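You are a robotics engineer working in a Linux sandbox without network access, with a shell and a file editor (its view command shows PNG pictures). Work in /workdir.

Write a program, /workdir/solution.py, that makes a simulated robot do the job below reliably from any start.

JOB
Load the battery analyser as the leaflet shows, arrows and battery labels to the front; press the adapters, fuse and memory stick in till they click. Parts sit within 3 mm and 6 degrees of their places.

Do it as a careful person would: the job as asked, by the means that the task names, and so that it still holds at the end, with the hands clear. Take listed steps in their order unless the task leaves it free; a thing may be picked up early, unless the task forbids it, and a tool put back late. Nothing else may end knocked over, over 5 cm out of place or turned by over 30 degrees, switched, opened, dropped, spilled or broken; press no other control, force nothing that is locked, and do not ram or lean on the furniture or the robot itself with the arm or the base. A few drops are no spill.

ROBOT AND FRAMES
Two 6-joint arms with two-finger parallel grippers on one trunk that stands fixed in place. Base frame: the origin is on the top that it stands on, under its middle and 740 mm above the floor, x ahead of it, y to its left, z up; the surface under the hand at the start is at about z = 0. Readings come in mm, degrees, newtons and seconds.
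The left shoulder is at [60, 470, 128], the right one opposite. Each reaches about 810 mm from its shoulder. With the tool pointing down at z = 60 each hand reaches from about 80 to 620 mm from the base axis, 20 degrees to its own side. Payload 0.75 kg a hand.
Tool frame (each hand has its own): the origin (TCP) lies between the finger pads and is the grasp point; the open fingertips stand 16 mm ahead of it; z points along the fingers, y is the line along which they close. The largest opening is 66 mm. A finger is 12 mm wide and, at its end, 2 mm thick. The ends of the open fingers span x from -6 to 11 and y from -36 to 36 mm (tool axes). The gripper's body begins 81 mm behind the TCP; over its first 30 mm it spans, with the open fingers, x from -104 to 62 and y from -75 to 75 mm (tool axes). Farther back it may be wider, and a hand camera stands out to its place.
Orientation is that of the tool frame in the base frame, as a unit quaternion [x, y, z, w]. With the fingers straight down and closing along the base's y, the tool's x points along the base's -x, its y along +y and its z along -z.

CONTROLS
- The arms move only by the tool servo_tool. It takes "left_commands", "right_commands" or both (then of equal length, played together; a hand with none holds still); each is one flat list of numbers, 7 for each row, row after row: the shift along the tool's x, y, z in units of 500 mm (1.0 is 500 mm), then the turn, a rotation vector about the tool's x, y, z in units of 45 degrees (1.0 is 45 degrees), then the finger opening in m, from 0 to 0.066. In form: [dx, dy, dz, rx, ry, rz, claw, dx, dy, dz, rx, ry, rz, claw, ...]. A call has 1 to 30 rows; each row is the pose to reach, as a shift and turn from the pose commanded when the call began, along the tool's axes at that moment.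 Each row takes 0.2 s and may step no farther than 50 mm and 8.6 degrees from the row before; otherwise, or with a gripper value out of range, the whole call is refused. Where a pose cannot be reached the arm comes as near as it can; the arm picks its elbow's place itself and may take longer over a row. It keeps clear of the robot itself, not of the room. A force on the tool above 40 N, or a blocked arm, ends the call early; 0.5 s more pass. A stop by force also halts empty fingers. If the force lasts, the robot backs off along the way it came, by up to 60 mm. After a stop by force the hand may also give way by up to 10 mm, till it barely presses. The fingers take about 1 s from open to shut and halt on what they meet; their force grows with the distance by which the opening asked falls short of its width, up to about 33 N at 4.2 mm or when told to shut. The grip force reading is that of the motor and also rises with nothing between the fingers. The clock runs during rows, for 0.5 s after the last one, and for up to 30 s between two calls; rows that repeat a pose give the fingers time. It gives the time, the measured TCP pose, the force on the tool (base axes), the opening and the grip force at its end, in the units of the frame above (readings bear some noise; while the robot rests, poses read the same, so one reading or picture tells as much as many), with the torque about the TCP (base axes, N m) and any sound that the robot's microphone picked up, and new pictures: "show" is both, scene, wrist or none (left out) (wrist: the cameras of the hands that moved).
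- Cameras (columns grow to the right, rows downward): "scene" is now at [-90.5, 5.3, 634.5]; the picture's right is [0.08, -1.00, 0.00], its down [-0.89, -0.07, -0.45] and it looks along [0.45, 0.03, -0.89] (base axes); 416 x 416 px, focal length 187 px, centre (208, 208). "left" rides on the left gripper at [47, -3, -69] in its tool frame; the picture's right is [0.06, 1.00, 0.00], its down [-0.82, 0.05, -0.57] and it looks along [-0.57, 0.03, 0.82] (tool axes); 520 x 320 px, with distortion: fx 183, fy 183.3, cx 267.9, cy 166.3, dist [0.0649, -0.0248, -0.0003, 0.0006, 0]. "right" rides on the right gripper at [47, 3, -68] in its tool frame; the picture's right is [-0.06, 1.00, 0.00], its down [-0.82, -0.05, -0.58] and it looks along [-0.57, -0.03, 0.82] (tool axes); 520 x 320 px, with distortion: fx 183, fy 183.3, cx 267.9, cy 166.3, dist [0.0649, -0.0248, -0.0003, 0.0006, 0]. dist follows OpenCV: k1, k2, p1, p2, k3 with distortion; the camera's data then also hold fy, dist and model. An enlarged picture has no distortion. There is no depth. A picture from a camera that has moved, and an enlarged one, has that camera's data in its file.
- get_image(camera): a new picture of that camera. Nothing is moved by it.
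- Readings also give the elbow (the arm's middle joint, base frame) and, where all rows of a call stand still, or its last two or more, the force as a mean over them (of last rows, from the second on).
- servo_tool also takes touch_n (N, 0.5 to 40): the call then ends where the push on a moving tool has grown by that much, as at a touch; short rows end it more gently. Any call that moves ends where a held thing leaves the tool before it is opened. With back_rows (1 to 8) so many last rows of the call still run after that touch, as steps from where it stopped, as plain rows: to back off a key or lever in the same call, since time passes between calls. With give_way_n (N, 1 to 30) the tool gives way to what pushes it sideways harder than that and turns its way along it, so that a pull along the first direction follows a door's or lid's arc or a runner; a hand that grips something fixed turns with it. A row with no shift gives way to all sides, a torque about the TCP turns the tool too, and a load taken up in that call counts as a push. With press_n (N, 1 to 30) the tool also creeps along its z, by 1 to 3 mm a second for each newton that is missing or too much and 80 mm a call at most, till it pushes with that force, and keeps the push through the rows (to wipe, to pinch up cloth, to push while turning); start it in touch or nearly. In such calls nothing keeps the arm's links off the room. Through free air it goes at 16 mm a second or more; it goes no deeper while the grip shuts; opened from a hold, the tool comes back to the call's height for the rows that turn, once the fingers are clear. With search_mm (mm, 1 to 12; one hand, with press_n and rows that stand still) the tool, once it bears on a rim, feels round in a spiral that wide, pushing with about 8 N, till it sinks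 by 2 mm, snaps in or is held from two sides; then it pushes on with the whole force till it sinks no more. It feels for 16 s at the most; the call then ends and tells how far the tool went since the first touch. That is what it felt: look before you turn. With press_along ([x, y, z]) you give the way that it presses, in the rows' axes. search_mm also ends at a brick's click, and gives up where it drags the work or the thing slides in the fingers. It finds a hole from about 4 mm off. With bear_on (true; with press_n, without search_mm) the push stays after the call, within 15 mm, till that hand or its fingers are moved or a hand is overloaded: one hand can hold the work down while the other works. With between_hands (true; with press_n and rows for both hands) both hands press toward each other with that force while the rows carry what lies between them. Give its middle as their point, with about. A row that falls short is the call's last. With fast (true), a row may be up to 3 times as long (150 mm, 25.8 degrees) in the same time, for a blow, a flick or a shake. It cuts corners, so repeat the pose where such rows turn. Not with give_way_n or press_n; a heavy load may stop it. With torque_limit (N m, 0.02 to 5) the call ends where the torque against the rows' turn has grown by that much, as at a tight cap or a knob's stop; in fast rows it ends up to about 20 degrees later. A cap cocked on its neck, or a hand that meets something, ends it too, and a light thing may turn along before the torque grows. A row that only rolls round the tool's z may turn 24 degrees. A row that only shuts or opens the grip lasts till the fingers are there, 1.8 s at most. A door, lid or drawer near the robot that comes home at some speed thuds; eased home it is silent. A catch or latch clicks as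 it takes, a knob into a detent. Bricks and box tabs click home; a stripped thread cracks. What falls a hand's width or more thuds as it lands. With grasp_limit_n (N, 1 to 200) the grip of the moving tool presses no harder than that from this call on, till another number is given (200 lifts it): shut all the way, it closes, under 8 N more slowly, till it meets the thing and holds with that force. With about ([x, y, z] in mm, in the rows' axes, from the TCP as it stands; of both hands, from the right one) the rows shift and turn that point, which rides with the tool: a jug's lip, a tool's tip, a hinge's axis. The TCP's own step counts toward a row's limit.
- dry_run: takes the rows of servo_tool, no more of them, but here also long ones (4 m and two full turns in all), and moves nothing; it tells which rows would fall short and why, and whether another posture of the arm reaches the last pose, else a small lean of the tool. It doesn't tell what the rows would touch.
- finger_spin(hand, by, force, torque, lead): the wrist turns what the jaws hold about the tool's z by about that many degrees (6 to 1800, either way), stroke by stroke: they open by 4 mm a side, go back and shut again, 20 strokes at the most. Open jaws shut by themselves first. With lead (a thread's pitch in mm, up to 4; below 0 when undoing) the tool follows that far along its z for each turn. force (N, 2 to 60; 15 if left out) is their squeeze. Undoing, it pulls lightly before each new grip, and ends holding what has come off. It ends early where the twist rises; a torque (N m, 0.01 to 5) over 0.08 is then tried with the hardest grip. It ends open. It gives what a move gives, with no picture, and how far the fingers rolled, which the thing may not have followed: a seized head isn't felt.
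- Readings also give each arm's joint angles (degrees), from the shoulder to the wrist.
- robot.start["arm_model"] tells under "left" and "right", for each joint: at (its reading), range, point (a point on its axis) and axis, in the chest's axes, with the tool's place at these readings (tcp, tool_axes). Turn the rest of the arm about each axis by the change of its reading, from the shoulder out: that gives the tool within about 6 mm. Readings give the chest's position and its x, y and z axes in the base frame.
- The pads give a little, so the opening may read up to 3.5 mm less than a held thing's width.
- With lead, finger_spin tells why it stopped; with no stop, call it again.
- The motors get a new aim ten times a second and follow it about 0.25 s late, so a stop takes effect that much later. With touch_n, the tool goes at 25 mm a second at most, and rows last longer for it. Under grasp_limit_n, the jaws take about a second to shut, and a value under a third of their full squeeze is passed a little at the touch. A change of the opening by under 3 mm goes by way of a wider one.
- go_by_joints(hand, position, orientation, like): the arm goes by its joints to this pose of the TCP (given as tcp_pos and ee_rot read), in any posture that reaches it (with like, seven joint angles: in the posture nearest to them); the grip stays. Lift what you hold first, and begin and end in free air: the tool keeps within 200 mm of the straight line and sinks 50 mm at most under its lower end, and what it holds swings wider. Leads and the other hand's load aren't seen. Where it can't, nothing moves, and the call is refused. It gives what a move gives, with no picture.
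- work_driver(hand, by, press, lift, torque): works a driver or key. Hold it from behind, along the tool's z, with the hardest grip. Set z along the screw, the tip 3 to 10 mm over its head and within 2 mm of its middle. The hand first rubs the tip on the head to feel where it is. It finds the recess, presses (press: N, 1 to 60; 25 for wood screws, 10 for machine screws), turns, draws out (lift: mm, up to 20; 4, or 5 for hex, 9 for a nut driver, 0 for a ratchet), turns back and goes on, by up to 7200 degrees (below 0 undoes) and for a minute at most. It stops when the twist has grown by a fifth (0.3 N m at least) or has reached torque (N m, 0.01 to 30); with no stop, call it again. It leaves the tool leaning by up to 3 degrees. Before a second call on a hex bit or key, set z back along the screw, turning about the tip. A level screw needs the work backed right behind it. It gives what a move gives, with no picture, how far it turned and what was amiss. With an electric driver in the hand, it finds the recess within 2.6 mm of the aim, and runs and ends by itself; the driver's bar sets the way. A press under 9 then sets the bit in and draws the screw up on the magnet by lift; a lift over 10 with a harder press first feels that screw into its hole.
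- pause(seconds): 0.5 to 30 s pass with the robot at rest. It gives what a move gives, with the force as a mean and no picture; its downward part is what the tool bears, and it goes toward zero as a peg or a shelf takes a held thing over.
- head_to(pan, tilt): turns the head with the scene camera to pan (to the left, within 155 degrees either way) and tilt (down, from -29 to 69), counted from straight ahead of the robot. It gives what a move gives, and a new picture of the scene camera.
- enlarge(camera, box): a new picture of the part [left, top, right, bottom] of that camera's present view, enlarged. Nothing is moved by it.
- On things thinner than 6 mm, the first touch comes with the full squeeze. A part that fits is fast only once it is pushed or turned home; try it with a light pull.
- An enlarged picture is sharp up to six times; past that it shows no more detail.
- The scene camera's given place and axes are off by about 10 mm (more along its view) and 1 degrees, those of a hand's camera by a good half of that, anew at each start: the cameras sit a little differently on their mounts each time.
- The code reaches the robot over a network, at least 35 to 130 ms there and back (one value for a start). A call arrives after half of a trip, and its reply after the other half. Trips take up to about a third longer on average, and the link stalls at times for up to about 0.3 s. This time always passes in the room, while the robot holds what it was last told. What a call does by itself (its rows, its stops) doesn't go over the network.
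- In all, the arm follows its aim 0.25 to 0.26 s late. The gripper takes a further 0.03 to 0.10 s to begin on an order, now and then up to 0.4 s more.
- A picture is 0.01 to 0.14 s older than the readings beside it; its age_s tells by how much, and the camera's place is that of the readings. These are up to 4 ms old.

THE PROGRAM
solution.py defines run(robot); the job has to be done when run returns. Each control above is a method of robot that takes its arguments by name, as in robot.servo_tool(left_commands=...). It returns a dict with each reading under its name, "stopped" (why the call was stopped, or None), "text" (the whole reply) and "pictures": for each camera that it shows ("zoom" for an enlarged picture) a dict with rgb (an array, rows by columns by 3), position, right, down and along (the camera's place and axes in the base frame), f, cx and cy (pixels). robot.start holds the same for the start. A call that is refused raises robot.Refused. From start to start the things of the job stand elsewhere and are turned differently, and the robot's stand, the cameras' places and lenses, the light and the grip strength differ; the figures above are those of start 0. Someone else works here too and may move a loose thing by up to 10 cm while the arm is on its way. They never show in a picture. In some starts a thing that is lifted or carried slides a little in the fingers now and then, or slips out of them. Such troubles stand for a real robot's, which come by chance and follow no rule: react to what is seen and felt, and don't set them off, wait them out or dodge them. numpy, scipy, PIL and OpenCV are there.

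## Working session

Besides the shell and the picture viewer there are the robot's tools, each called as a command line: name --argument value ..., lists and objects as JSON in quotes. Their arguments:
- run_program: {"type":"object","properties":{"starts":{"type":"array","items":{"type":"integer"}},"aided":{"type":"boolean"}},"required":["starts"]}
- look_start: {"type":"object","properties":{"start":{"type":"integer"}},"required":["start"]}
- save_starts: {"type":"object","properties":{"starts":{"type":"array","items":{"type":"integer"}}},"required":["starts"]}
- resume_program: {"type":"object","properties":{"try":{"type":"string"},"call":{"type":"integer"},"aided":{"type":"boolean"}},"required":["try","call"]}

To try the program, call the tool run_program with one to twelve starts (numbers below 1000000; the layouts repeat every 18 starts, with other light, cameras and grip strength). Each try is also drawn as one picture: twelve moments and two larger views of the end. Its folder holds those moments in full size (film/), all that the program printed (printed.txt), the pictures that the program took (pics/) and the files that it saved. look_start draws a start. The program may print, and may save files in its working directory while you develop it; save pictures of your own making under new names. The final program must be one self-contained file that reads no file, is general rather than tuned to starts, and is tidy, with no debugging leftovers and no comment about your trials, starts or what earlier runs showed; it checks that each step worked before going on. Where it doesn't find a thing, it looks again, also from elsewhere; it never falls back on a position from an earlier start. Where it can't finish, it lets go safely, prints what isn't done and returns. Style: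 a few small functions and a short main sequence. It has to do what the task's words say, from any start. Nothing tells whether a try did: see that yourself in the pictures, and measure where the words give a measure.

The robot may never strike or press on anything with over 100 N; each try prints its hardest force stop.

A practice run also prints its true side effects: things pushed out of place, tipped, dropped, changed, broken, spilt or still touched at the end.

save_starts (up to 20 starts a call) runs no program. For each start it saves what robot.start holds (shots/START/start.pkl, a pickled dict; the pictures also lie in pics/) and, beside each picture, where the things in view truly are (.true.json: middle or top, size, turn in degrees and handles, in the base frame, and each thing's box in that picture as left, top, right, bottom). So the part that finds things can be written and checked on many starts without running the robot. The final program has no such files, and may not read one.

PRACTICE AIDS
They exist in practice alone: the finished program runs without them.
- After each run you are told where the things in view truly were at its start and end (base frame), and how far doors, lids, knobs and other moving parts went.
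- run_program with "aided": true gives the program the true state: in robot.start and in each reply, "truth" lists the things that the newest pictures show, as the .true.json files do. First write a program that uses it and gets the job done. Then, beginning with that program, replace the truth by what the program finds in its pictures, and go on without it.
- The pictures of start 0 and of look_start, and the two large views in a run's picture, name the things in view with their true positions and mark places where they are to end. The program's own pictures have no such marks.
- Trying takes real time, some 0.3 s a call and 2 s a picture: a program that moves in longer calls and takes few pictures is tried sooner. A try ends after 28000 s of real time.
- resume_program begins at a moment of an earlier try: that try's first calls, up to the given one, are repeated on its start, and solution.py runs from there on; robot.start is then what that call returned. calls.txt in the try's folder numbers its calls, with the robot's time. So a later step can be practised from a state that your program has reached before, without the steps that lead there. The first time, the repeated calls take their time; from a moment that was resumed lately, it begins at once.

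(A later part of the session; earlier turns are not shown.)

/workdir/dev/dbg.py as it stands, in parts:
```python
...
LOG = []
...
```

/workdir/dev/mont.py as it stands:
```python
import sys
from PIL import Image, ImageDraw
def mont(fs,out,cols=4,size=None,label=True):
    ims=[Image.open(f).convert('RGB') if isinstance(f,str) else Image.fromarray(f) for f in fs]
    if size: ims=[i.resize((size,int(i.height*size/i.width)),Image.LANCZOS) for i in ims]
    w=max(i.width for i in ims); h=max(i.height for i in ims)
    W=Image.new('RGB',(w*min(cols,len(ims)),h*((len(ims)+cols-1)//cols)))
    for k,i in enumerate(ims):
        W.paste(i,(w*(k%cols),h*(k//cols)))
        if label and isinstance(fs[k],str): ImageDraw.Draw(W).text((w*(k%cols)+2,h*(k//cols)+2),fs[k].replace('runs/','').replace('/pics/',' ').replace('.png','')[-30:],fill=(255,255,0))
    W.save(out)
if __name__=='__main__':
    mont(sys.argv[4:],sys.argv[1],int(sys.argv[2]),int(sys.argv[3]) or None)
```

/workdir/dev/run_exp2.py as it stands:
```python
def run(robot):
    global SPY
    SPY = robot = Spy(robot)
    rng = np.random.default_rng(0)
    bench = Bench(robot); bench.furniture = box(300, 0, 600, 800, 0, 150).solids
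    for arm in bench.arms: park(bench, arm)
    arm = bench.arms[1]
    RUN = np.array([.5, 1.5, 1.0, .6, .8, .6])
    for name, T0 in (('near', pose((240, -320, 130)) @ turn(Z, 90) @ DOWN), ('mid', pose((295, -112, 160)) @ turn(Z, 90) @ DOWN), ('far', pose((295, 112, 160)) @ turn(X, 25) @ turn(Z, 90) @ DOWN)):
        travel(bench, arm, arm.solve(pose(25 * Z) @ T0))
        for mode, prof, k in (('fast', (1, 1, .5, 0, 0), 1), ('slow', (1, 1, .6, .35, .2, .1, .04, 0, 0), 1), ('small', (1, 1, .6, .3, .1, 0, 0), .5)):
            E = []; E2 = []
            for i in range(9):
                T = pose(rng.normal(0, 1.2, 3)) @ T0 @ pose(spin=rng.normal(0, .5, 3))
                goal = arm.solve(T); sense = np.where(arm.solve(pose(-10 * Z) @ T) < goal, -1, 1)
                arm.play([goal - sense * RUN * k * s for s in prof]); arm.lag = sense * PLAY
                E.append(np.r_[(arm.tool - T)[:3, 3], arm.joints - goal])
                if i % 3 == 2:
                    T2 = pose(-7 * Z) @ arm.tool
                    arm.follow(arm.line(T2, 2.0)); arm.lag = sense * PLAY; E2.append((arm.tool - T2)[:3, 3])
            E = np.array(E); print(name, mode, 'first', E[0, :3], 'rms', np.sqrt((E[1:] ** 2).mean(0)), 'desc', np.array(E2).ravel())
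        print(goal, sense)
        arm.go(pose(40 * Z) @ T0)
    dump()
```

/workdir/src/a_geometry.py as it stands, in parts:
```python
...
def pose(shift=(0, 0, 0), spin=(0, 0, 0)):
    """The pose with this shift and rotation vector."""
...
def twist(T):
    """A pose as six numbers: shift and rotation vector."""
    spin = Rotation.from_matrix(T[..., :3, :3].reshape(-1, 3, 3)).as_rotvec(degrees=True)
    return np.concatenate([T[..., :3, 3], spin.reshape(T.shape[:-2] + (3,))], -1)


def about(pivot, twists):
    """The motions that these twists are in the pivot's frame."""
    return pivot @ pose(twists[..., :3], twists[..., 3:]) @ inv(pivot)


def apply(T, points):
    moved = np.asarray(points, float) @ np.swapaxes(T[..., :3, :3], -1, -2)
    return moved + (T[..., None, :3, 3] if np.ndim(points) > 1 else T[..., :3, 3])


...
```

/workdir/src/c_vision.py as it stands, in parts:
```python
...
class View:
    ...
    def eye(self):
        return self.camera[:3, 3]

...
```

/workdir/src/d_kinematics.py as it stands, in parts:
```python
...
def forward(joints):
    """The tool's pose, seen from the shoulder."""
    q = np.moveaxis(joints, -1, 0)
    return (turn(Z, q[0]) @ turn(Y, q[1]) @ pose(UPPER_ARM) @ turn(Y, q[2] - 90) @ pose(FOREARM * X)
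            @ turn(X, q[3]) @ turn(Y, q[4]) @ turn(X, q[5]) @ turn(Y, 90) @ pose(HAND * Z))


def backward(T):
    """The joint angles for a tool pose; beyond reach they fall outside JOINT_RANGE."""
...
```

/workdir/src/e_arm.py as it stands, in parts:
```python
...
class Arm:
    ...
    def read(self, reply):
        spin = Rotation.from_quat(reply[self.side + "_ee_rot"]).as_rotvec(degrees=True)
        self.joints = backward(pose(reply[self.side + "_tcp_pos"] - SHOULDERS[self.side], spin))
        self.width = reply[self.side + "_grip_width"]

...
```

run_program --starts '[10,3]' --aided true

```text
start 10: the program crashed; ended at 7 s after 2 calls; force stops 0; side effects: none; picture: runs/009_start10/film.png
truly, at the start (base frame, mm): white battery middle [317.0, -234.0, 36.0], turned -90.0 degrees; black battery middle [242.0, -319.0, 41.0], turned -90.0 degrees; green battery middle [317.0, -319.0, 35.0], turned -90.0 degrees; orange battery middle [242.0, -234.0, 39.0], turned -90.0 degrees; blue adapter middle [355.0, 245.0, 22.0], turned 165.0 degrees; red adapter middle [432.0, 324.0, 22.0], turned -29.0 degrees; yellow adapter middle [345.0, 369.0, 22.0], turned -121.0 degrees; grey adapter middle [167.0, 241.0, 18.0], turned 151.0 degrees; memory stick middle [392.0, -234.0, 34.0], turned -90.0 degrees; blade fuse middle [284.0, -392.0, 14.0], turned 144.0 degrees; battery analyser middle [317.0, 1.0, 40.0], turned -90.0 degrees; analyser board middle [317.0, 1.0, 12.0], turned -90.0 degrees; analyser leaflet middle [576.0, -23.0, 133.0], turned -92.0 degrees
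truly, at the end (base frame, mm): white battery middle [317.0, -234.0, 36.0], turned -90.0 degrees; black battery middle [242.0, -319.0, 41.0], turned -90.0 degrees; green battery middle [317.0, -319.0, 35.0], turned -90.0 degrees; orange battery middle [242.0, -234.0, 39.0], turned -90.0 degrees; blue adapter middle [355.0, 245.0, 22.0], turned 165.0 degrees; red adapter middle [432.0, 324.0, 22.0], turned -29.0 degrees; yellow adapter middle [345.0, 369.0, 22.0], turned -121.0 degrees; grey adapter middle [167.0, 241.0, 18.0], turned 151.0 degrees; memory stick middle [392.0, -234.0, 34.0], turned -90.0 degrees; blade fuse middle [284.0, -392.0, 14.0], turned 144.0 degrees
Traceback (most recent call last):
  File "solution.py", line 910, in run
    travel(bench, arm, arm.solve(pose(25 * Z) @ T0))
    ~~~~~~^^^^^^^^^^^^^^^^^^^^^^^^^^^^^^^^^^^^^^^^^^
  File "solution.py", line 691, in travel
    raise Setback(f"the {arm.side} arm finds no free way")
<run_path>.Setback: the right arm finds no free way

start 3: the program crashed; ended at 7 s after 2 calls; force stops 0; side effects: none; picture: runs/009_start3/film.png
truly, at the start (base frame, mm): white battery middle [317.0, -234.0, 36.0], turned -90.0 degrees; black battery middle [242.0, -319.0, 41.0], turned -90.0 degrees; green battery middle [317.0, -319.0, 35.0], turned -90.0 degrees; orange battery middle [242.0, -234.0, 39.0], turned -90.0 degrees; blue adapter middle [329.0, 328.0, 22.0], turned -109.0 degrees; red adapter middle [130.0, 275.0, 14.0], turned 153.0 degrees; yellow adapter middle [112.0, 159.0, 14.0], turned 98.0 degrees; grey adapter middle [428.0, 336.0, 22.0], turned 161.0 degrees; memory stick middle [392.0, -234.0, 34.0], turned -90.0 degrees; blade fuse middle [141.0, -181.0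, 14.0], turned -141.0 degrees; battery analyser middle [317.0, 1.0, 40.0], turned -90.0 degrees; analyser board middle [317.0, 1.0, 12.0], turned -90.0 degrees; analyser leaflet middle [560.0, -2.0, 133.0], turned -88.0 degrees
truly, at the end (base frame, mm): white battery middle [317.0, -234.0, 36.0], turned -90.0 degrees; black battery middle [242.0, -319.0, 41.0], turned -90.0 degrees; green battery middle [317.0, -319.0, 35.0], turned -90.0 degrees; orange battery middle [242.0, -234.0, 39.0], turned -90.0 degrees; blue adapter middle [329.0, 328.0, 22.0], turned -109.0 degrees; red adapter middle [130.0, 275.0, 14.0], turned 153.0 degrees; yellow adapter middle [112.0, 159.0, 14.0], turned 98.0 degrees; grey adapter middle [428.0, 336.0, 22.0], turned 161.0 degrees; memory stick middle [392.0, -234.0, 34.0], turned -90.0 degrees; blade fuse middle [141.0, -181.0, 14.0], turned -141.0 degrees
Traceback (most recent call last):
  File "solution.py", line 910, in run
    travel(bench, arm, arm.solve(pose(25 * Z) @ T0))
    ~~~~~~^^^^^^^^^^^^^^^^^^^^^^^^^^^^^^^^^^^^^^^^^^
  File "solution.py", line 691, in travel
    raise Setback(f"the {arm.side} arm finds no free way")
<run_path>.Setback: the right arm finds no free way
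```

```bash
cd /workdir; sed -i 's/box(300, 0, 600, 800, 0, 150)/box(300, 0, 600, 800, 0, 90)/' dev/run_exp2.py; cat src/[a-y]_*.py dev/dbg.py dev/run_exp2.py > solution.py
```

```text
(no output)
```

run_program --starts '[10]' --aided true

```text
start 10: the program crashed; ended at 220 s after 115 calls; force stops 0; side effects: none; picture: runs/010_start10/film.png
truly, at the start (base frame, mm): white battery middle [317.0, -234.0, 36.0], turned -90.0 degrees; black battery middle [242.0, -319.0, 41.0], turned -90.0 degrees; green battery middle [317.0, -319.0, 35.0], turned -90.0 degrees; orange battery middle [242.0, -234.0, 39.0], turned -90.0 degrees; blue adapter middle [355.0, 245.0, 22.0], turned 165.0 degrees; red adapter middle [432.0, 324.0, 22.0], turned -29.0 degrees; yellow adapter middle [345.0, 369.0, 22.0], turned -121.0 degrees; grey adapter middle [167.0, 241.0, 18.0], turned 151.0 degrees; memory stick middle [392.0, -234.0, 34.0], turned -90.0 degrees; blade fuse middle [284.0, -392.0, 14.0], turned 144.0 degrees; battery analyser middle [317.0, 1.0, 40.0], turned -90.0 degrees; analyser board middle [317.0, 1.0, 12.0], turned -90.0 degrees; analyser leaflet middle [576.0, -23.0, 133.0], turned -92.0 degrees
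truly, at the end (base frame, mm): white battery middle [317.0, -234.0, 36.0], turned -90.0 degrees; black battery middle [242.0, -319.0, 41.0], turned -90.0 degrees; green battery middle [317.0, -319.0, 35.0], turned -90.0 degrees; orange battery middle [242.0, -234.0, 39.0], turned -90.0 degrees; blue adapter middle [355.0, 245.0, 22.0], turned 165.0 degrees; red adapter middle [432.0, 324.0, 22.0], turned -29.0 degrees; yellow adapter middle [345.0, 369.0, 22.0], turned -121.0 degrees; grey adapter middle [167.0, 241.0, 18.0], turned 151.0 degrees; memory stick middle [392.0, -234.0, 34.0], turned -90.0 degrees; battery analyser middle [317.0, 1.0, 40.0], turned -90.0 degrees; analyser board middle [317.0, 1.0, 12.0], turned -90.0 degrees; analyser leaflet middle [576.0, -23.0, 133.0], turned -92.0 degrees
near fast first [-1.35 -0.84 -2.87] rms [0.38 0.41 0.57 0.28 0.12 0.13 0.26 0.2  0.26] desc [-0.6 -0.2  0.2  0.2  0.7 -0.1  0.6  0.5 -0.4]
near slow first [ 0.15 -0.67 -0.12] rms [0.16 0.49 0.94 0.06 0.19 0.07 0.08 0.11 0.22] desc [-0.3  0.3  0.5  0.3  0.1  0.6  0.   0.4  0.1]
near small first [-0.3  -0.36 -0.9 ] rms [0.49 0.42 0.63 0.2  0.13 0.16 0.14 0.15 0.37] desc [-0.2  0.  -0.4 -0.2 -0.2 -0.2 -0.7 -0.1 -0.3]
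[ 39.25 -19.44 129.42   0.59  71.11 -51.1 ] [ 1  1  1  1 -1 -1]
mid fast first [ 0.84  2.48 -1.08] rms [0.6  0.45 0.53 0.13 0.23 0.29 0.15 0.32 0.21] desc [-0.3  0.4  1.3  0.1 -0.2 -0.3  0.3 -0.1  0.5]
mid slow first [ 0.21 -0.43  0.84] rms [0.58 0.67 1.01 0.12 0.21 0.33 0.14 0.32 0.2 ] desc [0.1 0.6 0.9 0.5 0.7 2.2 0.1 0.9 3.1]
mid small first [ 0.39 -0.45 -1.56] rms [0.84 0.73 0.92 0.15 0.21 0.24 0.14 0.22 0.19] desc [-0.3 -0.4 -0.4 -0.3  0.2  0.1 -0.1  0.  -1.7]
[ 56.65  14.03  84.5    0.54  81.16 -33.28] [ 1  1  1  1 -1 -1]
far fast first [ -1.75   2.54 -18.4 ] rms [0.42 0.4  1.78 0.1  0.39 0.71 0.34 0.59 0.2 ] desc [-0.3 -0.4  2.2  0.   0.3  1.   0.3  0.9  2.8]
far slow first [-0.67 -0.89 -1.79] rms [0.53 0.48 1.04 0.05 0.22 0.48 0.15 0.44 0.21] desc [-0.9  0.7  3.   0.4  0.3  1.7  0.2  0.6  0.1]
far small first [-0.95 -0.45 -0.12] rms [0.57 0.73 1.53 0.1  0.25 0.37 0.23 0.35 0.22] desc [-0.4  0.1  1.3  0.1  0.4 -0.8  0.1  0.4  0.9]
[ 64.72  45.04  36.9   10.86  75.11 -26.52] [ 1 -1  1  1 -1 -1]
Traceback (most recent call last):
  File "solution.py", line 923, in run
    arm.go(pose(40 * Z) @ T0)
    ~~~~~~^^^^^^^^^^^^^^^^^^^
  File "solution.py", line 889, in _g
    n = SPY.n; _go(self, target, step, within)
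               ~~~^^^^^^^^^^^^^^^^^^^^^^^^^^^^
  File "solution.py", line 538, in go
    self.follow(self.line(target, step))
                ~~~~~~~~~^^^^^^^^^^^^^^
  File "solution.py", line 532, in line
    raise Setback(f"the {self.side} arm cannot reach")
<run_path>.Setback: the right arm cannot reach
```

```bash
cd /workdir; cat > dev/t4.py <<'E'
exec(open('/workdir/dev/lib.py').read())
from PIL import Image, ImageDraw
def jac(q):
    T=forward(q); Ts=forward(q+1e-3*np.eye(6)); dp=(Ts[:,:3,3]-T[:3,3])/np.radians(1e-3)/1000
    dr=np.radians(twist(pose(spin=(0,0,0))@Ts@inv(T))[:,3:])/np.radians(1e-3); return np.c_[dp,dr]
def load(q):
    a=np.radians(q[1]); b=np.radians(q[1]+q[2]-90); T=forward(q); r=np.hypot(*apply(T,-120*Z)[:2])
    e=59.6*np.cos(a)+300*np.sin(a); return e,e+300*np.cos(b),r
R=[]
D=pickle.load(open('runs/008_start10/data.pkl','rb')); LOG=D['log']
for n,side,q0,lag0,path,o,q1,stop in D['plays']:
    if o: continue
    r=LOG[n-1][2]; F=np.r_[r[side+'_force'],r[side+'_moment']]; tau=jac(q1)@F
    P=np.vstack([q0,path]); d=P[-1]-P[max(0,len(P)-5)]; mono=np.abs(np.diff(P[-5:],axis=0)).sum(0)<np.abs(d)+1e-6
    R.append(np.r_[q1,np.where(mono&(np.abs(q1-q0)>1)&(np.abs(d)>1),np.sign(d),0),tau,load(q1)])
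R=np.array(R)
for j in range(6):
    for s in (1,-1):
        m=R[:,6+j]==s; x=R[m,20]; y=R[m,12+j]; c=np.polyfit(x/500,y,1); print(j,s,m.sum(),'mean',y.mean().round(2),'sd',y.std().round(2),'fit',c,'res',(y-np.polyval(c,x/500)).std().round(2))
for j in (1,2):
  for s in (1,-1):
    m=R[:,6+j]==s; o=np.argsort(R[m,20]); print(j,s,[(int(a),round(float(b),1)) for a,b in zip(R[m,20][o],R[m,12+j][o])])
E
python3 dev/t4.py
```

```text
0 1 18 mean -0.02 sd 0.26 fit [ 0.87 -0.67] res 0.19
0 -1 17 mean 0.1 sd 0.26 fit [ 0.46 -0.23] res 0.24
1 1 35 mean -0.06 sd 1.36 fit [ 5.05 -4.05] res 0.87
1 -1 28 mean 1.03 sd 1.38 fit [0.72 0.52] res 1.37
2 1 46 mean -1.98 sd 1.27 fit [-2.34 -0.3 ] res 1.18
2 -1 35 mean 2.57 sd 1.56 fit [ 4.38 -1.28] res 1.28
3 1 11 mean -0.0 sd 0.18 fit [-0.24  0.18] res 0.17
3 -1 8 mean 0.01 sd 0.13 fit [-0.26  0.2 ] res 0.12
4 1 36 mean 0.16 sd 2.0 fit [ 3.1  -2.42] res 1.89
4 -1 44 mean -0.39 sd 1.31 fit [-2.9   1.76] res 1.19
5 1 26 mean -0.01 sd 0.04 fit [-0.05  0.03] res 0.04
5 -1 25 mean 0.0 sd 0.04 fit [ 0.01 -0.01] res 0.04
1 1 [(214, -1.0), (221, -0.6), (236, -0.8), (238, -0.9), (291, -0.6), (298, -1.4), (300, -1.3), (304, -1.0), (306, -1.2), (307, -1.3), (309, -1.2), (314, -1.4), (351, 0.7), (375, -1.4), (375, -1.5), (376, -1.5), (387, 0.7), (401, -1.1), (404, -1.2), (405, -1.4), (411, -1.0), (412, -1.2), (425, 1.2), (431, 0.8), (456, 0.9), (487, 1.4), (491, 1.6), (495, 1.5), (495, 1.8), (496, 1.1), (534, 1.3), (544, 2.5), (554, 0.1), (576, 2.9), (588, 2.3)]
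1 -1 [(207, -0.3), (220, 1.3), (237, 1.3), (271, -0.0), (272, -0.2), (273, 1.2), (274, 0.1), (281, 0.2), (282, 1.7), (284, 1.8), (290, 1.8), (298, 1.7), (302, -0.2), (302, 0.2), (305, 2.1), (311, 0.0), (315, 1.8), (346, -0.0), (347, -0.2), (375, 2.1), (404, 2.8), (410, 2.5), (423, 2.5), (516, 3.7), (533, -2.3), (540, 3.7), (555, -0.7), (570, 0.2)]
2 1 [(207, -2.4), (214, -1.6), (221, -0.8), (236, -1.0), (237, -0.7), (238, -1.1), (271, -2.9), (272, -2.7), (274, -2.6), (281, -1.9), (285, -1.4), (291, 0.0), (292, -1.4), (293, -2.8), (298, -1.6), (300, -1.4), (302, -3.3), (302, -3.0), (304, -1.8), (306, -1.4), (307, -1.3), (307, -1.6), (309, -1.5), (311, -3.3), (346, -3.3), (347, -3.5), (375, -1.5), (375, -0.9), (376, -1.3), (397, -2.7), (401, -0.3), (404, -0.3), (411, -0.3), (412, -1.1), (412, -0.2), (425, -1.5), (434, -1.3), (458, -1.2), (486, -2.5), (493, -4.6), (498, -1.6), (533, -5.0), (547, -2.5), (570, -3.5), (577, -2.5), (588, -6.0)]
2 -1 [(220, 1.0), (237, 1.2), (282, 1.6), (284, 1.5), (290, 1.4), (298, 0.9), (305, 2.0), (315, 1.3), (375, 1.0), (387, 3.3), (404, 1.6), (410, 0.9), (423, 1.6), (425, 4.1), (431, 3.8), (432, 1.2), (456, 3.5), (459, 0.6), (487, 4.2), (488, 1.0), (491, 4.4), (495, 4.2), (495, 4.6), (496, 1.5), (496, 3.7), (496, 0.9), (516, 1.7), (531, 4.3), (534, 3.5), (540, 1.7), (544, 5.0), (554, 1.2), (576, 5.2), (586, 5.9), (588, 4.5)]
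```

```bash
cd /workdir; cat > dev/t5.py <<'E'
exec(open('/workdir/dev/lib.py').read())
def loads(q):
    a=np.radians(q[...,1]); b=np.radians(q[...,1]+q[...,2]-90); T=forward(q); p=apply(T,-110*Z); r=np.hypot(p[...,0],p[...,1])
    e=59.6*np.cos(a)+300*np.sin(a); w=e+300*np.cos(b); return np.stack([0*e,r,r-e,0*e,r-w,0*e],-1)/100
rows=[]; seg=-1
for run in sys.argv[1:]:
    D=pickle.load(open(run+'/data.pkl','rb')); LOG=D['log']; cmd={}; sid={}
    for n,side,q0,lag0,path,o,q1,stop in D['plays']:
        if o or stop: cmd.pop(side,None); continue
        kw=LOG[n-1][1]; R=np.array(kw[side+'_commands']).reshape(-1,7)[:,:6]*[500,500,500,45,45,45]
        if side not in cmd: cmd[side]=forward(q0+lag0); seg+=1; sid[side]=seg
        cmd[side]=cmd[side]@pose(R[-1,:3],R[-1,3:])
        P=np.vstack([q0,path]); st=np.diff(P,axis=0); s=np.zeros(6)
        for j in range(6):
            tot=0
            for d in st[::-1,j]:
                if d*tot<0: break
                tot+=d
            if abs(tot)>1.4: s[j]=np.sign(tot)
        rows.append((sid[side],cmd[side],q1,s))
S=np.array([r[0] for r in rows]); C=np.array([r[1] for r in rows]); Q=np.array([r[2] for r in rows]); G=np.array([r[3] for r in rows]); L=loads(Q); ns=S.max()+1
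piv=pose((300,0,0))
def lags(x): return backward(about(piv,x[24:].reshape(ns,6))[S]@C)-Q
def res(x):
    a,b,c,d=x[:24].reshape(4,6)
    return np.r_[((lags(x)-G*(a+b*np.abs(L))-c*L-d)*(G!=0)).ravel()/.15,x[24:]/np.tile([10,10,10,1.5,1.5,1.5],ns),x[6:18]/[1,1,1,1,1,1,.2,.2,.2,.2,.2,.2],x[18:24]/.1]
f=least_squares(res,np.zeros(24+6*ns),loss='soft_l1'); print(f.x[:24].reshape(4,6).round(3)); lg=lags(f.x)
r=res(f.x)[:len(Q)*6].reshape(-1,6)*.15; print('rms',[np.sqrt((r[G[:,j]!=0,j]**2).mean()).round(2) for j in range(6)])
for j in (1,2):
  for s in (1,-1):
    m=G[:,j]==s; o=np.argsort(L[m,j]); print(j,s,[(round(float(a),1),round(float(b),1)) for a,b in zip(L[m,j][o],lg[m,j][o])][::2])
E
python3 dev/t5.py runs/008_start10; ls runs/010_start10
```

```text
[[ 0.13  0.17  0.13  0.16  0.18  0.2 ]
 [ 0.    0.1   0.09  0.    0.08 -0.  ]
 [ 0.   -0.24 -0.11 -0.   -0.09  0.  ]
 [-0.    0.04 -0.03  0.09 -0.12  0.01]]
rms [np.float64(0.08), np.float64(0.16), np.float64(0.17), np.float64(0.11), np.float64(0.17), np.float64(0.15)]
1 1 [(2.2, 0.3), (2.4, -0.1), (2.9, -0.1), (3.0, -0.2), (3.1, -0.3), (3.1, -0.3), (3.5, -0.0), (3.8, -0.4), (3.9, -0.4), (4.0, -0.2), (4.1, -0.4), (4.1, -0.4), (4.3, -0.5), (4.9, -0.5), (5.0, -0.7), (5.5, -0.5), (5.8, -0.4)]
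1 -1 [(2.1, -0.8), (2.4, -0.9), (2.7, -0.9), (2.7, -1.1), (2.8, -1.0), (2.9, -1.2), (3.0, -1.0), (3.1, -1.2), (3.2, -1.4), (3.5, -1.5), (3.6, -1.3), (4.0, -1.7), (4.2, -1.5), (5.0, -1.7), (5.2, -2.1), (5.4, -2.2), (5.7, -2.2)]
2 1 [(2.0, 0.3), (2.2, -0.0), (2.3, 0.2), (2.4, 0.1), (2.5, -0.1), (2.5, -0.0), (2.6, 0.3), (2.7, 0.0), (2.7, -0.2), (2.7, -0.1), (2.7, 0.2), (2.8, -0.1), (2.8, -0.0), (2.9, 0.1), (2.9, -0.0), (2.9, 0.4), (3.0, -0.0), (3.0, 0.2), (3.0, 0.2), (3.1, -0.0), (3.1, 0.3), (3.1, 0.2), (3.3, -0.2), (3.3, 0.1)]
2 -1 [(2.3, -1.0), (2.5, -0.6), (2.7, -0.5), (2.7, -0.7), (2.8, -0.5), (2.9, -0.7), (2.9, -0.7), (2.9, -1.1), (2.9, -0.7), (3.0, -0.9), (3.0, -0.7), (3.0, -0.8), (3.0, -1.0), (3.0, -0.7), (3.1, -0.7), (3.2, -0.6), (3.2, -1.1), (3.2, -0.7)]
calls.txt
film
film.png
pics
printed.txt
solution.py
```

```bash
cd /workdir; python3 - <<'E'
import pickle
D=pickle.load(open('runs/008_start10/data.pkl','rb'))
r=D['log'][50][2]; print({k:v for k,v in r.items() if k not in('pictures','truth','text')})
print(D['log'][334][2]['text'])
E
cat > /tmp/a.py <<'E'
exec(open('/workdir/dev/lib.py').read())
D=pickle.load(open('runs/008_start10/data.pkl','rb')); LOG=D['log']; ims=[]
for n in (17,19,22,24,27,29,162,187,219,259,295,340):
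    P=LOG[n-1][2]['pictures']
    if P: ims.append(list(P.values())[0]['rgb'])
mont(ims,'view/a.png',3)
E
python3 /tmp/a.py
```

```text
{'stopped': None, 'time_s': 81.8, 'left_tcp_pos': [296.9, 115.5, 88.7], 'left_ee_rot': [-0.698, 0.716, -0.016, 0.013], 'left_force': [-2.5, 5.3, 20.8], 'left_mean force': [-1.61, 2.91, 17.22], 'left_moment': [0.26, 0.46, -0.05], 'left_grip_width': 38.9, 'left_finger_force': 30.0, 'left_joint angles': [57.1, 16.5, 0.0, 95.1, -1.9, 66.9, 146.2], 'left_elbow': [136.2, 350.9, 399.1], 'right_tcp_pos': [328.5, -438.2, 282.1], 'right_ee_rot': [0.026, 1.0, 0.012, -0.009], 'right_force': [3.5, 0.2, 2.5], 'right_mean force': [3.35, 0.33, 3.04], 'right_moment': [0.03, 0.19, 0.01], 'right_grip_width': 66.1, 'right_finger_force': 0.0, 'right_joint angles': [5.6, -15.4, 0.0, 96.1, 1.6, 100.3, 8.8], 'right_elbow': [37.8, -472.0, 430.8], "left joints allow a turn about the tool's z of": [320.0, -30.0], 'chest position': [0.0, 0.2, 128.0], 'chest axes': [[1.0, 0.0, 0.0002], [0.0, 1.0, 0.0001], [-0.0002, -0.0001, 1.0]], 'head pan, tilt': [0.1, 55.1], 'heard': 'snap'}
time_s: 426.7
left_tcp_pos: [331.0, 405.2, 279.8]
left_ee_rot: [0.012, 1.0, 0.012, -0.002]
left_force: [1.1, 0.5, 0.4]
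left_mean force: [0.06, -0.01, 0.02]
left_moment: [-0.01, 0.04, -0.01]
left_grip_width: 54.4
left_finger_force: 0.1
left_joint angles: [14.4, -14.2, 0.0, 95.4, -1.4, 99.4, 12.9]
left_elbow: [47.9, 473.8, 436.8]
right_tcp_pos: [366.0, -84.3, 92.6]
right_ee_rot: [-0.681, 0.732, 0.001, -0.01]
right_force: [-2.6, -4.3, 23.1]
right_mean force: [-0.92, -1.62, 15.89]
right_moment: [-0.35, 0.35, -0.05]
right_grip_width: 7.8
right_finger_force: 30.1
right_joint angles: [51.5, 30.5, 0.0, 71.8, 0.2, 78.9, -34.5]
right_elbow: [187.5, -312.4, 356.2]
right joints allow a turn about the tool's z of: [210.0, -140.0]
chest position: [0.0, 0.2, 128.0]
chest axes: [[1.0, 0.0, 0.0003], [0.0, 1.0, -0.0001], [-0.0003, 0.0001, 1.0]]
head pan, tilt: [0.1, 55.1]
heard: snap
```

View /workdir/view/a.png

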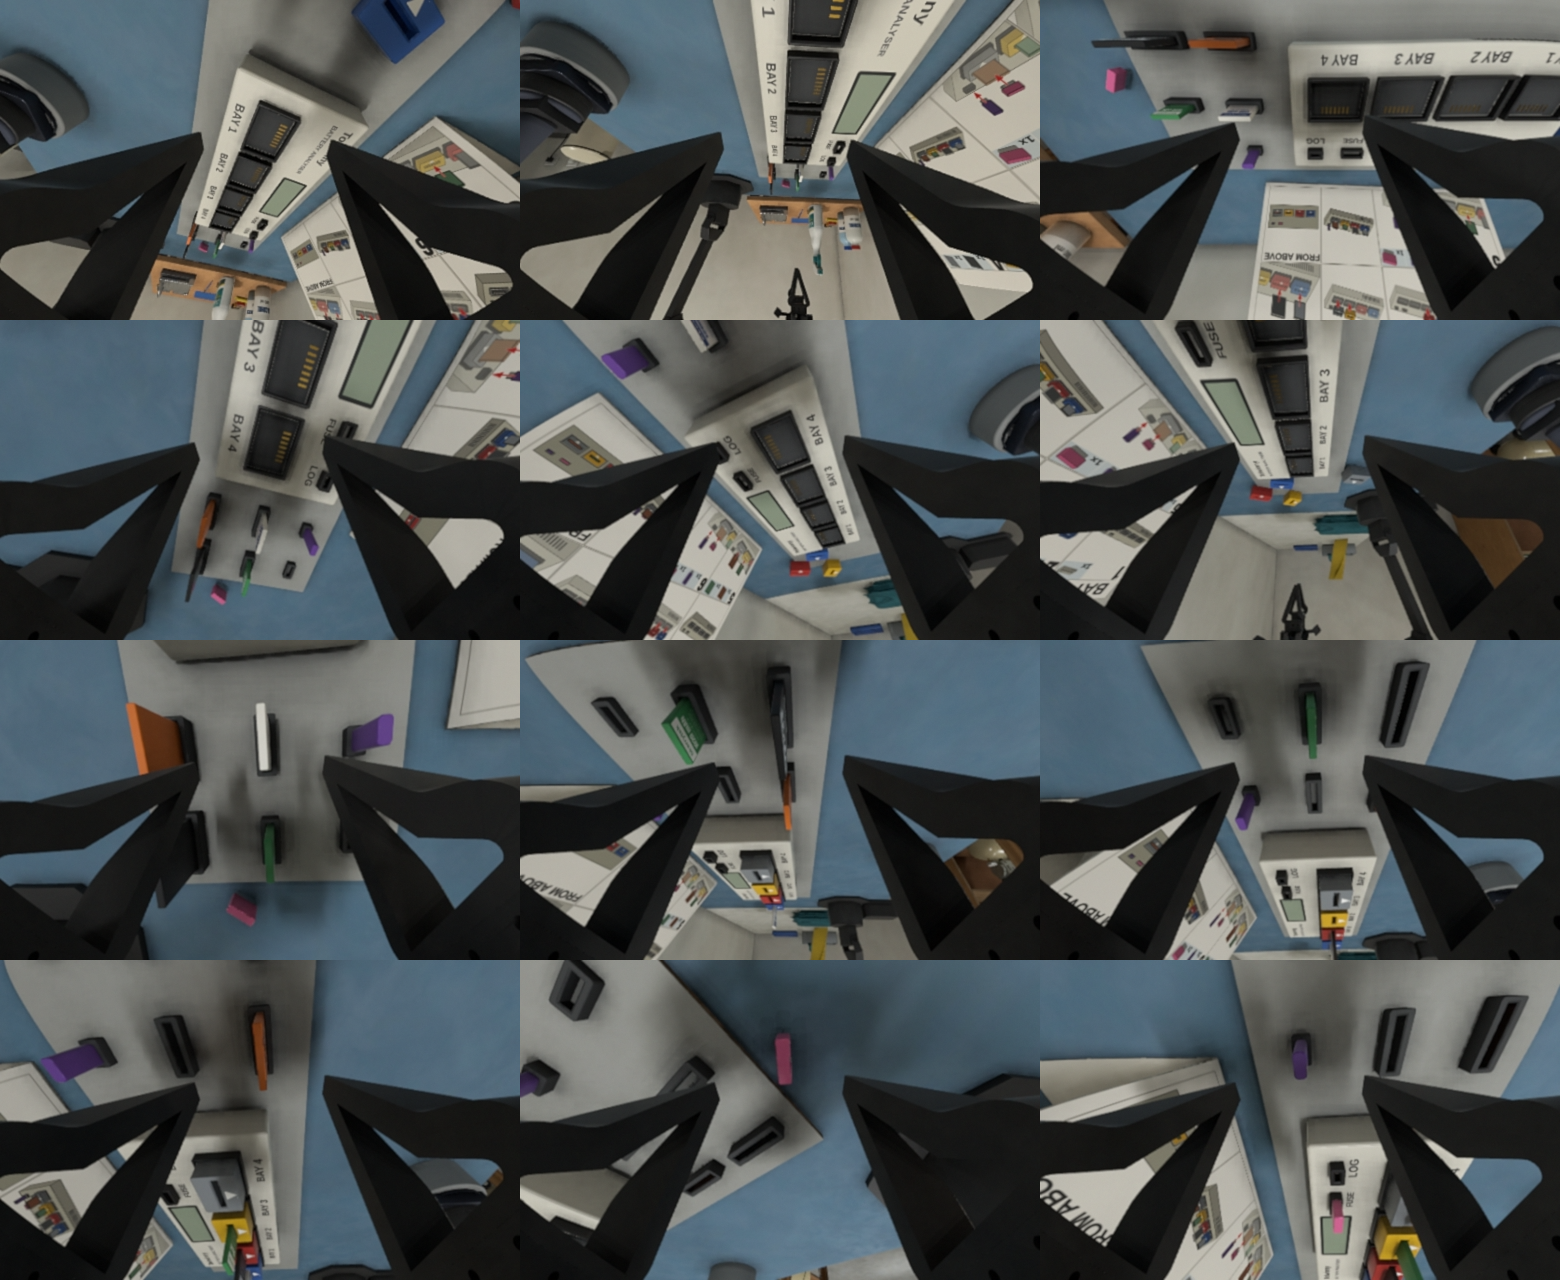

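```bash
cd /workdir && wc -l src/*.py dev/*.py && cat src/a_geometry.py src/b_things.py
```

```text
  155 src/a_geometry.py
   76 src/b_things.py
  159 src/c_vision.py
   60 src/d_kinematics.py
  100 src/e_arm.py
  107 src/f_bench.py
  107 src/h_plan.py
   67 src/i_handling.py
   59 dev/base.py
   39 dev/cal1.py
   46 dev/cal2.py
   15 dev/cal3.py
   32 dev/cal4.py
   69 dev/dbg.py
   19 dev/lib.py
   13 dev/mont.py
   24 dev/run_exp1.py
   24 dev/run_exp2.py
   14 dev/show.py
   43 dev/t1.py
   32 dev/t2.py
   11 dev/t3.py
   22 dev/t4.py
   31 dev/t5.py
  183 dev/vis.py
 1507 total
"""Loads the battery analyser: adapters, batteries, fuse and memory stick, in the leaflet's order.

Lengths are in mm, angles in degrees, poses are 4x4 matrices (often stacked). The world frame lies on
the table under the middle of the analyser, x toward its back, y toward bay 1. Every camera is placed
in it by fitting the analyser's outline to its picture, so the job does not rest on the arms' readings.
"""
import itertools
from collections import namedtuple

import cv2
import numpy as np
from numpy.linalg import inv, norm
from scipy.optimize import least_squares
from scipy.spatial.transform import Rotation


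class Setback(Exception):
    """A step did not work; the part is looked for again and tried anew."""


# ---------------------------------------------------------------- poses

X, Y, Z = np.eye(3)


def pose(shift=(0, 0, 0), spin=(0, 0, 0)):
    """The pose with this shift and rotation vector."""
    shift, spin = np.broadcast_arrays(np.asarray(shift, float), np.asarray(spin, float))
    T = np.zeros(shift.shape[:-1] + (4, 4))
    turns = Rotation.from_rotvec(np.radians(spin.reshape(-1, 3))).as_matrix()
    T[..., :3, :3], T[..., :3, 3], T[..., 3, 3] = turns.reshape(shift.shape + (3,)), shift, 1
    return T


def turn(axis, degrees):
    return pose(spin=np.multiply.outer(degrees, axis))


def twist(T):
    """A pose as six numbers: shift and rotation vector."""
    spin = Rotation.from_matrix(T[..., :3, :3].reshape(-1, 3, 3)).as_rotvec(degrees=True)
    return np.concatenate([T[..., :3, 3], spin.reshape(T.shape[:-2] + (3,))], -1)


def about(pivot, twists):
    """The motions that these twists are in the pivot's frame."""
    return pivot @ pose(twists[..., :3], twists[..., 3:]) @ inv(pivot)


def apply(T, points):
    moved = np.asarray(points, float) @ np.swapaxes(T[..., :3, :3], -1, -2)
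    return moved + (T[..., None, :3, 3] if np.ndim(points) > 1 else T[..., :3, 3])


def unit(v):
    return v / np.maximum(norm(v, axis=-1, keepdims=True), 1e-9)


def grid(*axes):
    """All combinations of the given values, one to a row."""
    return np.stack(np.meshgrid(*axes, indexing="ij"), -1).reshape(-1, len(axes)).astype(float)


def span(reach, step):
    return np.arange(-reach, reach + step / 2, step)


# ---------------------------------------------------------------- shapes

DARK, LIGHT, ANY = 1, -1, 0      # how a thing shows against what lies round it
EDGE = np.dtype([("point", float, 3), ("along", float, 3), ("face", float, 3), ("other", float, 3),
                 ("radius", float), ("shade", float), ("length", float), ("printed", bool), ("crease", bool)])
# solids: six planes each; skin: points and normals on the faces; edges: samples of what a camera sees
Shape = namedtuple("Shape", "solids skin edges")


def join(*shapes):
    return Shape(*(np.concatenate(field) for field in zip(*shapes)))


def moved(T, shape):
    edges = shape.edges.copy()
    edges["point"] = apply(T, edges["point"])
    for name in ("along", "face", "other"):
        edges[name] = edges[name] @ T[:3, :3].T
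    skin = np.c_[apply(T, shape.skin[:, :3]), shape.skin[:, 3:] @ T[:3, :3].T]
    return Shape(shape.solids @ inv(T), skin, edges)


def edge(a, b, face, other, shade, radius=0.0, printed=False, crease=False):
    length = norm(b - a) - 2 * radius - 1.0
    count = int(np.clip(length / 3.0, 3, 24)) if length > 0.5 else 0
    along = unit(b - a)
    return np.array([((a + b) / 2 + along * length * ((i + 0.5) / count - 0.5), along, face, other, radius, shade,
                      length / count, printed, crease) for i in range(count)], EDGE)


def wedge(z0, foot, z1, top, shade=None, radius=0.0, standing=False, crease=False, gap=8.0):
    """A solid between two level rectangles (x0, x1, y0, y1); with a shade its edges are looked for."""
    corners = np.array([[[(r[i], r[2 + j], z) for r, z in ((foot, z0), (top, z1))] for j in (0, 1)]
                        for i in (0, 1)], float)
    planes, skin, edges = {}, [], [np.zeros(0, EDGE)]
    for axis, side in itertools.product(range(3), (0, 1)):
        (a, b), (c, d) = corners.take(side, axis)
        normal = unit(np.cross(d - a, c - b))
        normal *= np.sign(normal[axis]) * (2 * side - 1)
        planes[axis, side] = np.r_[normal, -normal @ a]
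        counts = [int(max(norm(e), norm(f)) / gap) + 2 for e, f in ((b - a, d - c), (c - a, d - b))]
        s, t = grid(*(np.linspace(0, 1, min(n, 24)) for n in counts)).T[:, :, None]
        points = (a + (b - a) * s) * (1 - t) + (c + (d - c) * s) * t
        skin.append(np.c_[points, np.tile(normal, (len(points), 1))])
    for one, two in itertools.combinations(planes, 2):
        if shade is not None and one[0] != two[0]:
            a, b = corners.take(two[1], two[0]).take(one[1], one[0])
            rounding = 0.0 if standing and two == (2, 0) else radius
            edges.append(edge(a, b, planes[one][:3], planes[two][:3], shade, rounding, crease=crease))
    return Shape(np.array([list(planes.values())]), np.vstack(skin), np.concatenate(edges))


def rectangle(x, y, depth, width):
    return x - depth / 2, x + depth / 2, y - width / 2, y + width / 2


def box(x, y, depth, width, z0, z1, shade=None, radius=0.0, **options):
    outline = rectangle(x, y, depth, width)
    return wedge(z0, outline, z1, outline, shade, radius, **options)


def print_on_top(corners, z, shade):
    """A flat figure that faces up; its corners run anticlockwise."""
    points = np.c_[corners, np.full(len(corners), z)]
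    edges = [edge(a, b, Z, unit(np.cross(b - a, Z)), shade, printed=True)
             for a, b in zip(points, np.roll(points, -1, 0))]
    return Shape(np.zeros((0, 6, 4)), np.zeros((0, 6)), np.concatenate(edges))


def patch(x, y, depth, width, z, shade):
    x0, x1, y0, y1 = rectangle(x, y, depth, width)
    return print_on_top([(x0, y0), (x1, y0), (x1, y1), (x0, y1)], z, shade)


def clearance(points, solids):
    """The least distance of the points from the solids, below zero inside one."""
    heights = points @ solids[:, :, :3].reshape(-1, 3).T + solids[:, :, 3].ravel()
    return heights.reshape(points.shape[:-1] + (-1, 6)).max(-1).min((-1, -2))


def hidden(points, eye, solids):
    """Which of the points a solid hides from the eye."""
    here = np.einsum("pk,snk->psn", points, solids[:, :, :3]) + solids[:, :, 3] + 0.5
    drop = here - (solids[:, :, :3] @ eye + solids[:, :, 3] + 0.5)
    crossing = here / np.where(np.abs(drop) < 1e-9, 1e-9, drop)
    enter = np.where(drop > -1e-9, crossing, 0).max(-1)
    leave = np.where(drop > -1e-9, 1, crossing).min(-1)
    return (np.maximum(enter, 0) < np.minimum(leave, 1)).any(-1)


# ---------------------------------------------------------------- the things of the job

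BOARD_TOP, BODY_TOP = 8.0, 60.0
BAYS = [(-22.0, y) for y in (112.5, 37.5, -37.5, -112.5)]
FUSE_SOCKET, LOG_SOCKET = (48.0, -85.0), (48.0, -135.0)
FUSE_HOLDER, STICK_HOLDER = (75.0, -320.0), (75.0, -235.0)
# colour: width, height, holder
BATTERIES = {"white": (39, 56, (0, -235)), "black": (50, 66, (-75, -320)),
             "green": (34, 53, (0, -320)), "orange": (44, 61, (-75, -235))}


def socket(place, depth, width, z0, z1):
    return box(*place, depth, width, z0, z1, DARK, 2.6, standing=True)


ANALYSER = join(
    box(0, 0, 150, 330, BOARD_TOP, BODY_TOP),
    patch(46, 0, 39, 105.7, BODY_TOP, DARK), patch(46, 0, 31.7, 98, BODY_TOP, LIGHT),
    *(socket(bay, 48.1, 66.1, BODY_TOP, 69.8) for bay in BAYS),
    socket(FUSE_SOCKET, 14, 30, BODY_TOP, 70), socket(LOG_SOCKET, 14, 22, BODY_TOP, 72),
    socket(FUSE_HOLDER, 16.3, 32.2, BOARD_TOP, 18), socket(STICK_HOLDER, 16.3, 24.1, BOARD_TOP, 20),
    *(socket(holder, 18.2, width + 10.2, BOARD_TOP, 25) for width, _, holder in BATTERIES.values()))
GROUND = join(box(0, 0, 240, 740, -50, BOARD_TOP), box(0, 0, 3000, 3000, -50, 0)).solids
NOTHING = np.zeros((0, 6, 4))
LEAFLET = wedge(0, (0, 193, -210, 210), 265, (94, 99, -210, 210), ANY)
BAY_FLOOR, SLOT_FLOOR = 60.5, 70.5

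# pose: where the part is to stand; mouth: the height at which its foot enters; clicks: whether it latches
Seat = namedtuple("Seat", "pose mouth clicks")


class Part:
    """A loose thing. Its frame lies in the middle of its foot and is the world's when the part is in place."""

    def __init__(self, name, colour, size, shape, goal, holder=None, reversible=False):
        self.name, self.colour, self.size, self.shape = name, np.array(colour, float), np.array(size, float), shape
        self.goal, self.holder, self.reversible = goal, holder, reversible
        self.middle = pose(Z * size[2] / 2)
        self.pose = None
        self.done = False


def seat(place, floor, mouth, clicks=False):
    return Seat(pose((*place, floor)), mouth, clicks)


def body(depth, width, z0, z1, radius):
    return box(0, 0, depth, width, z0, z1, ANY, radius, crease=True, gap=5.0)


def adapter(name, colour, bay, kind):
    arrow = print_on_top([(-6.5, -7.2), (-6.5, 7.2), (-18.3, 0)], 28, LIGHT)
    shape = join(body(40, 58, 0, 28, 1.0), patch(0, 0, 6.6, BATTERIES[kind][0] + 0.6, 26.6, DARK), arrow, arrow)
    return Part(name + " adapter", colour, (40, 58, 28), shape, seat(BAYS[bay - 1], BAY_FLOOR, 69.8, True))


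def battery(kind, colour, bay):
    width, height, holder = BATTERIES[kind]
    return Part(kind + " battery", colour, (6, width, height), body(6, width, 0, height, 0.6),
                seat(BAYS[bay - 1], SLOT_FLOOR, BAY_FLOOR + 28), seat(holder, BOARD_TOP, 25))


def leaflet_steps():
    """The parts, in the order in which the leaflet puts them in."""
    fuse = join(body(9, 29, 10, 28, 0.8), box(0, 0, 5.5, 20.5, 0, 10, ANY, 1.0, gap=5.0))
    stick = join(body(9, 18, 12, 52, 1.5), box(0, 0, 4.5, 12, 0, 12, ANY, 0.5, gap=5.0))
    return [adapter("blue", (45, 90, 170), 1, "white"), adapter("red", (170, 40, 35), 2, "black"),
            adapter("yellow", (210, 165, 35), 3, "green"), adapter("grey", (120, 124, 126), 4, "orange"),
            battery("white", (215, 215, 210), 1), battery("black", (35, 35, 38), 2),
            battery("green", (45, 125, 70), 3), battery("orange", (195, 100, 35), 4),
            Part("blade fuse", (215, 95, 150), (9, 29, 28), fuse, seat(FUSE_SOCKET, BODY_TOP, 70, True),
                 seat(FUSE_HOLDER, BOARD_TOP, 18), reversible=True),
            Part("memory stick", (100, 55, 150), (9, 18, 52), stick, seat(LOG_SOCKET, BODY_TOP, 72, True),
                 seat(STICK_HOLDER, BOARD_TOP, 20))]
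```

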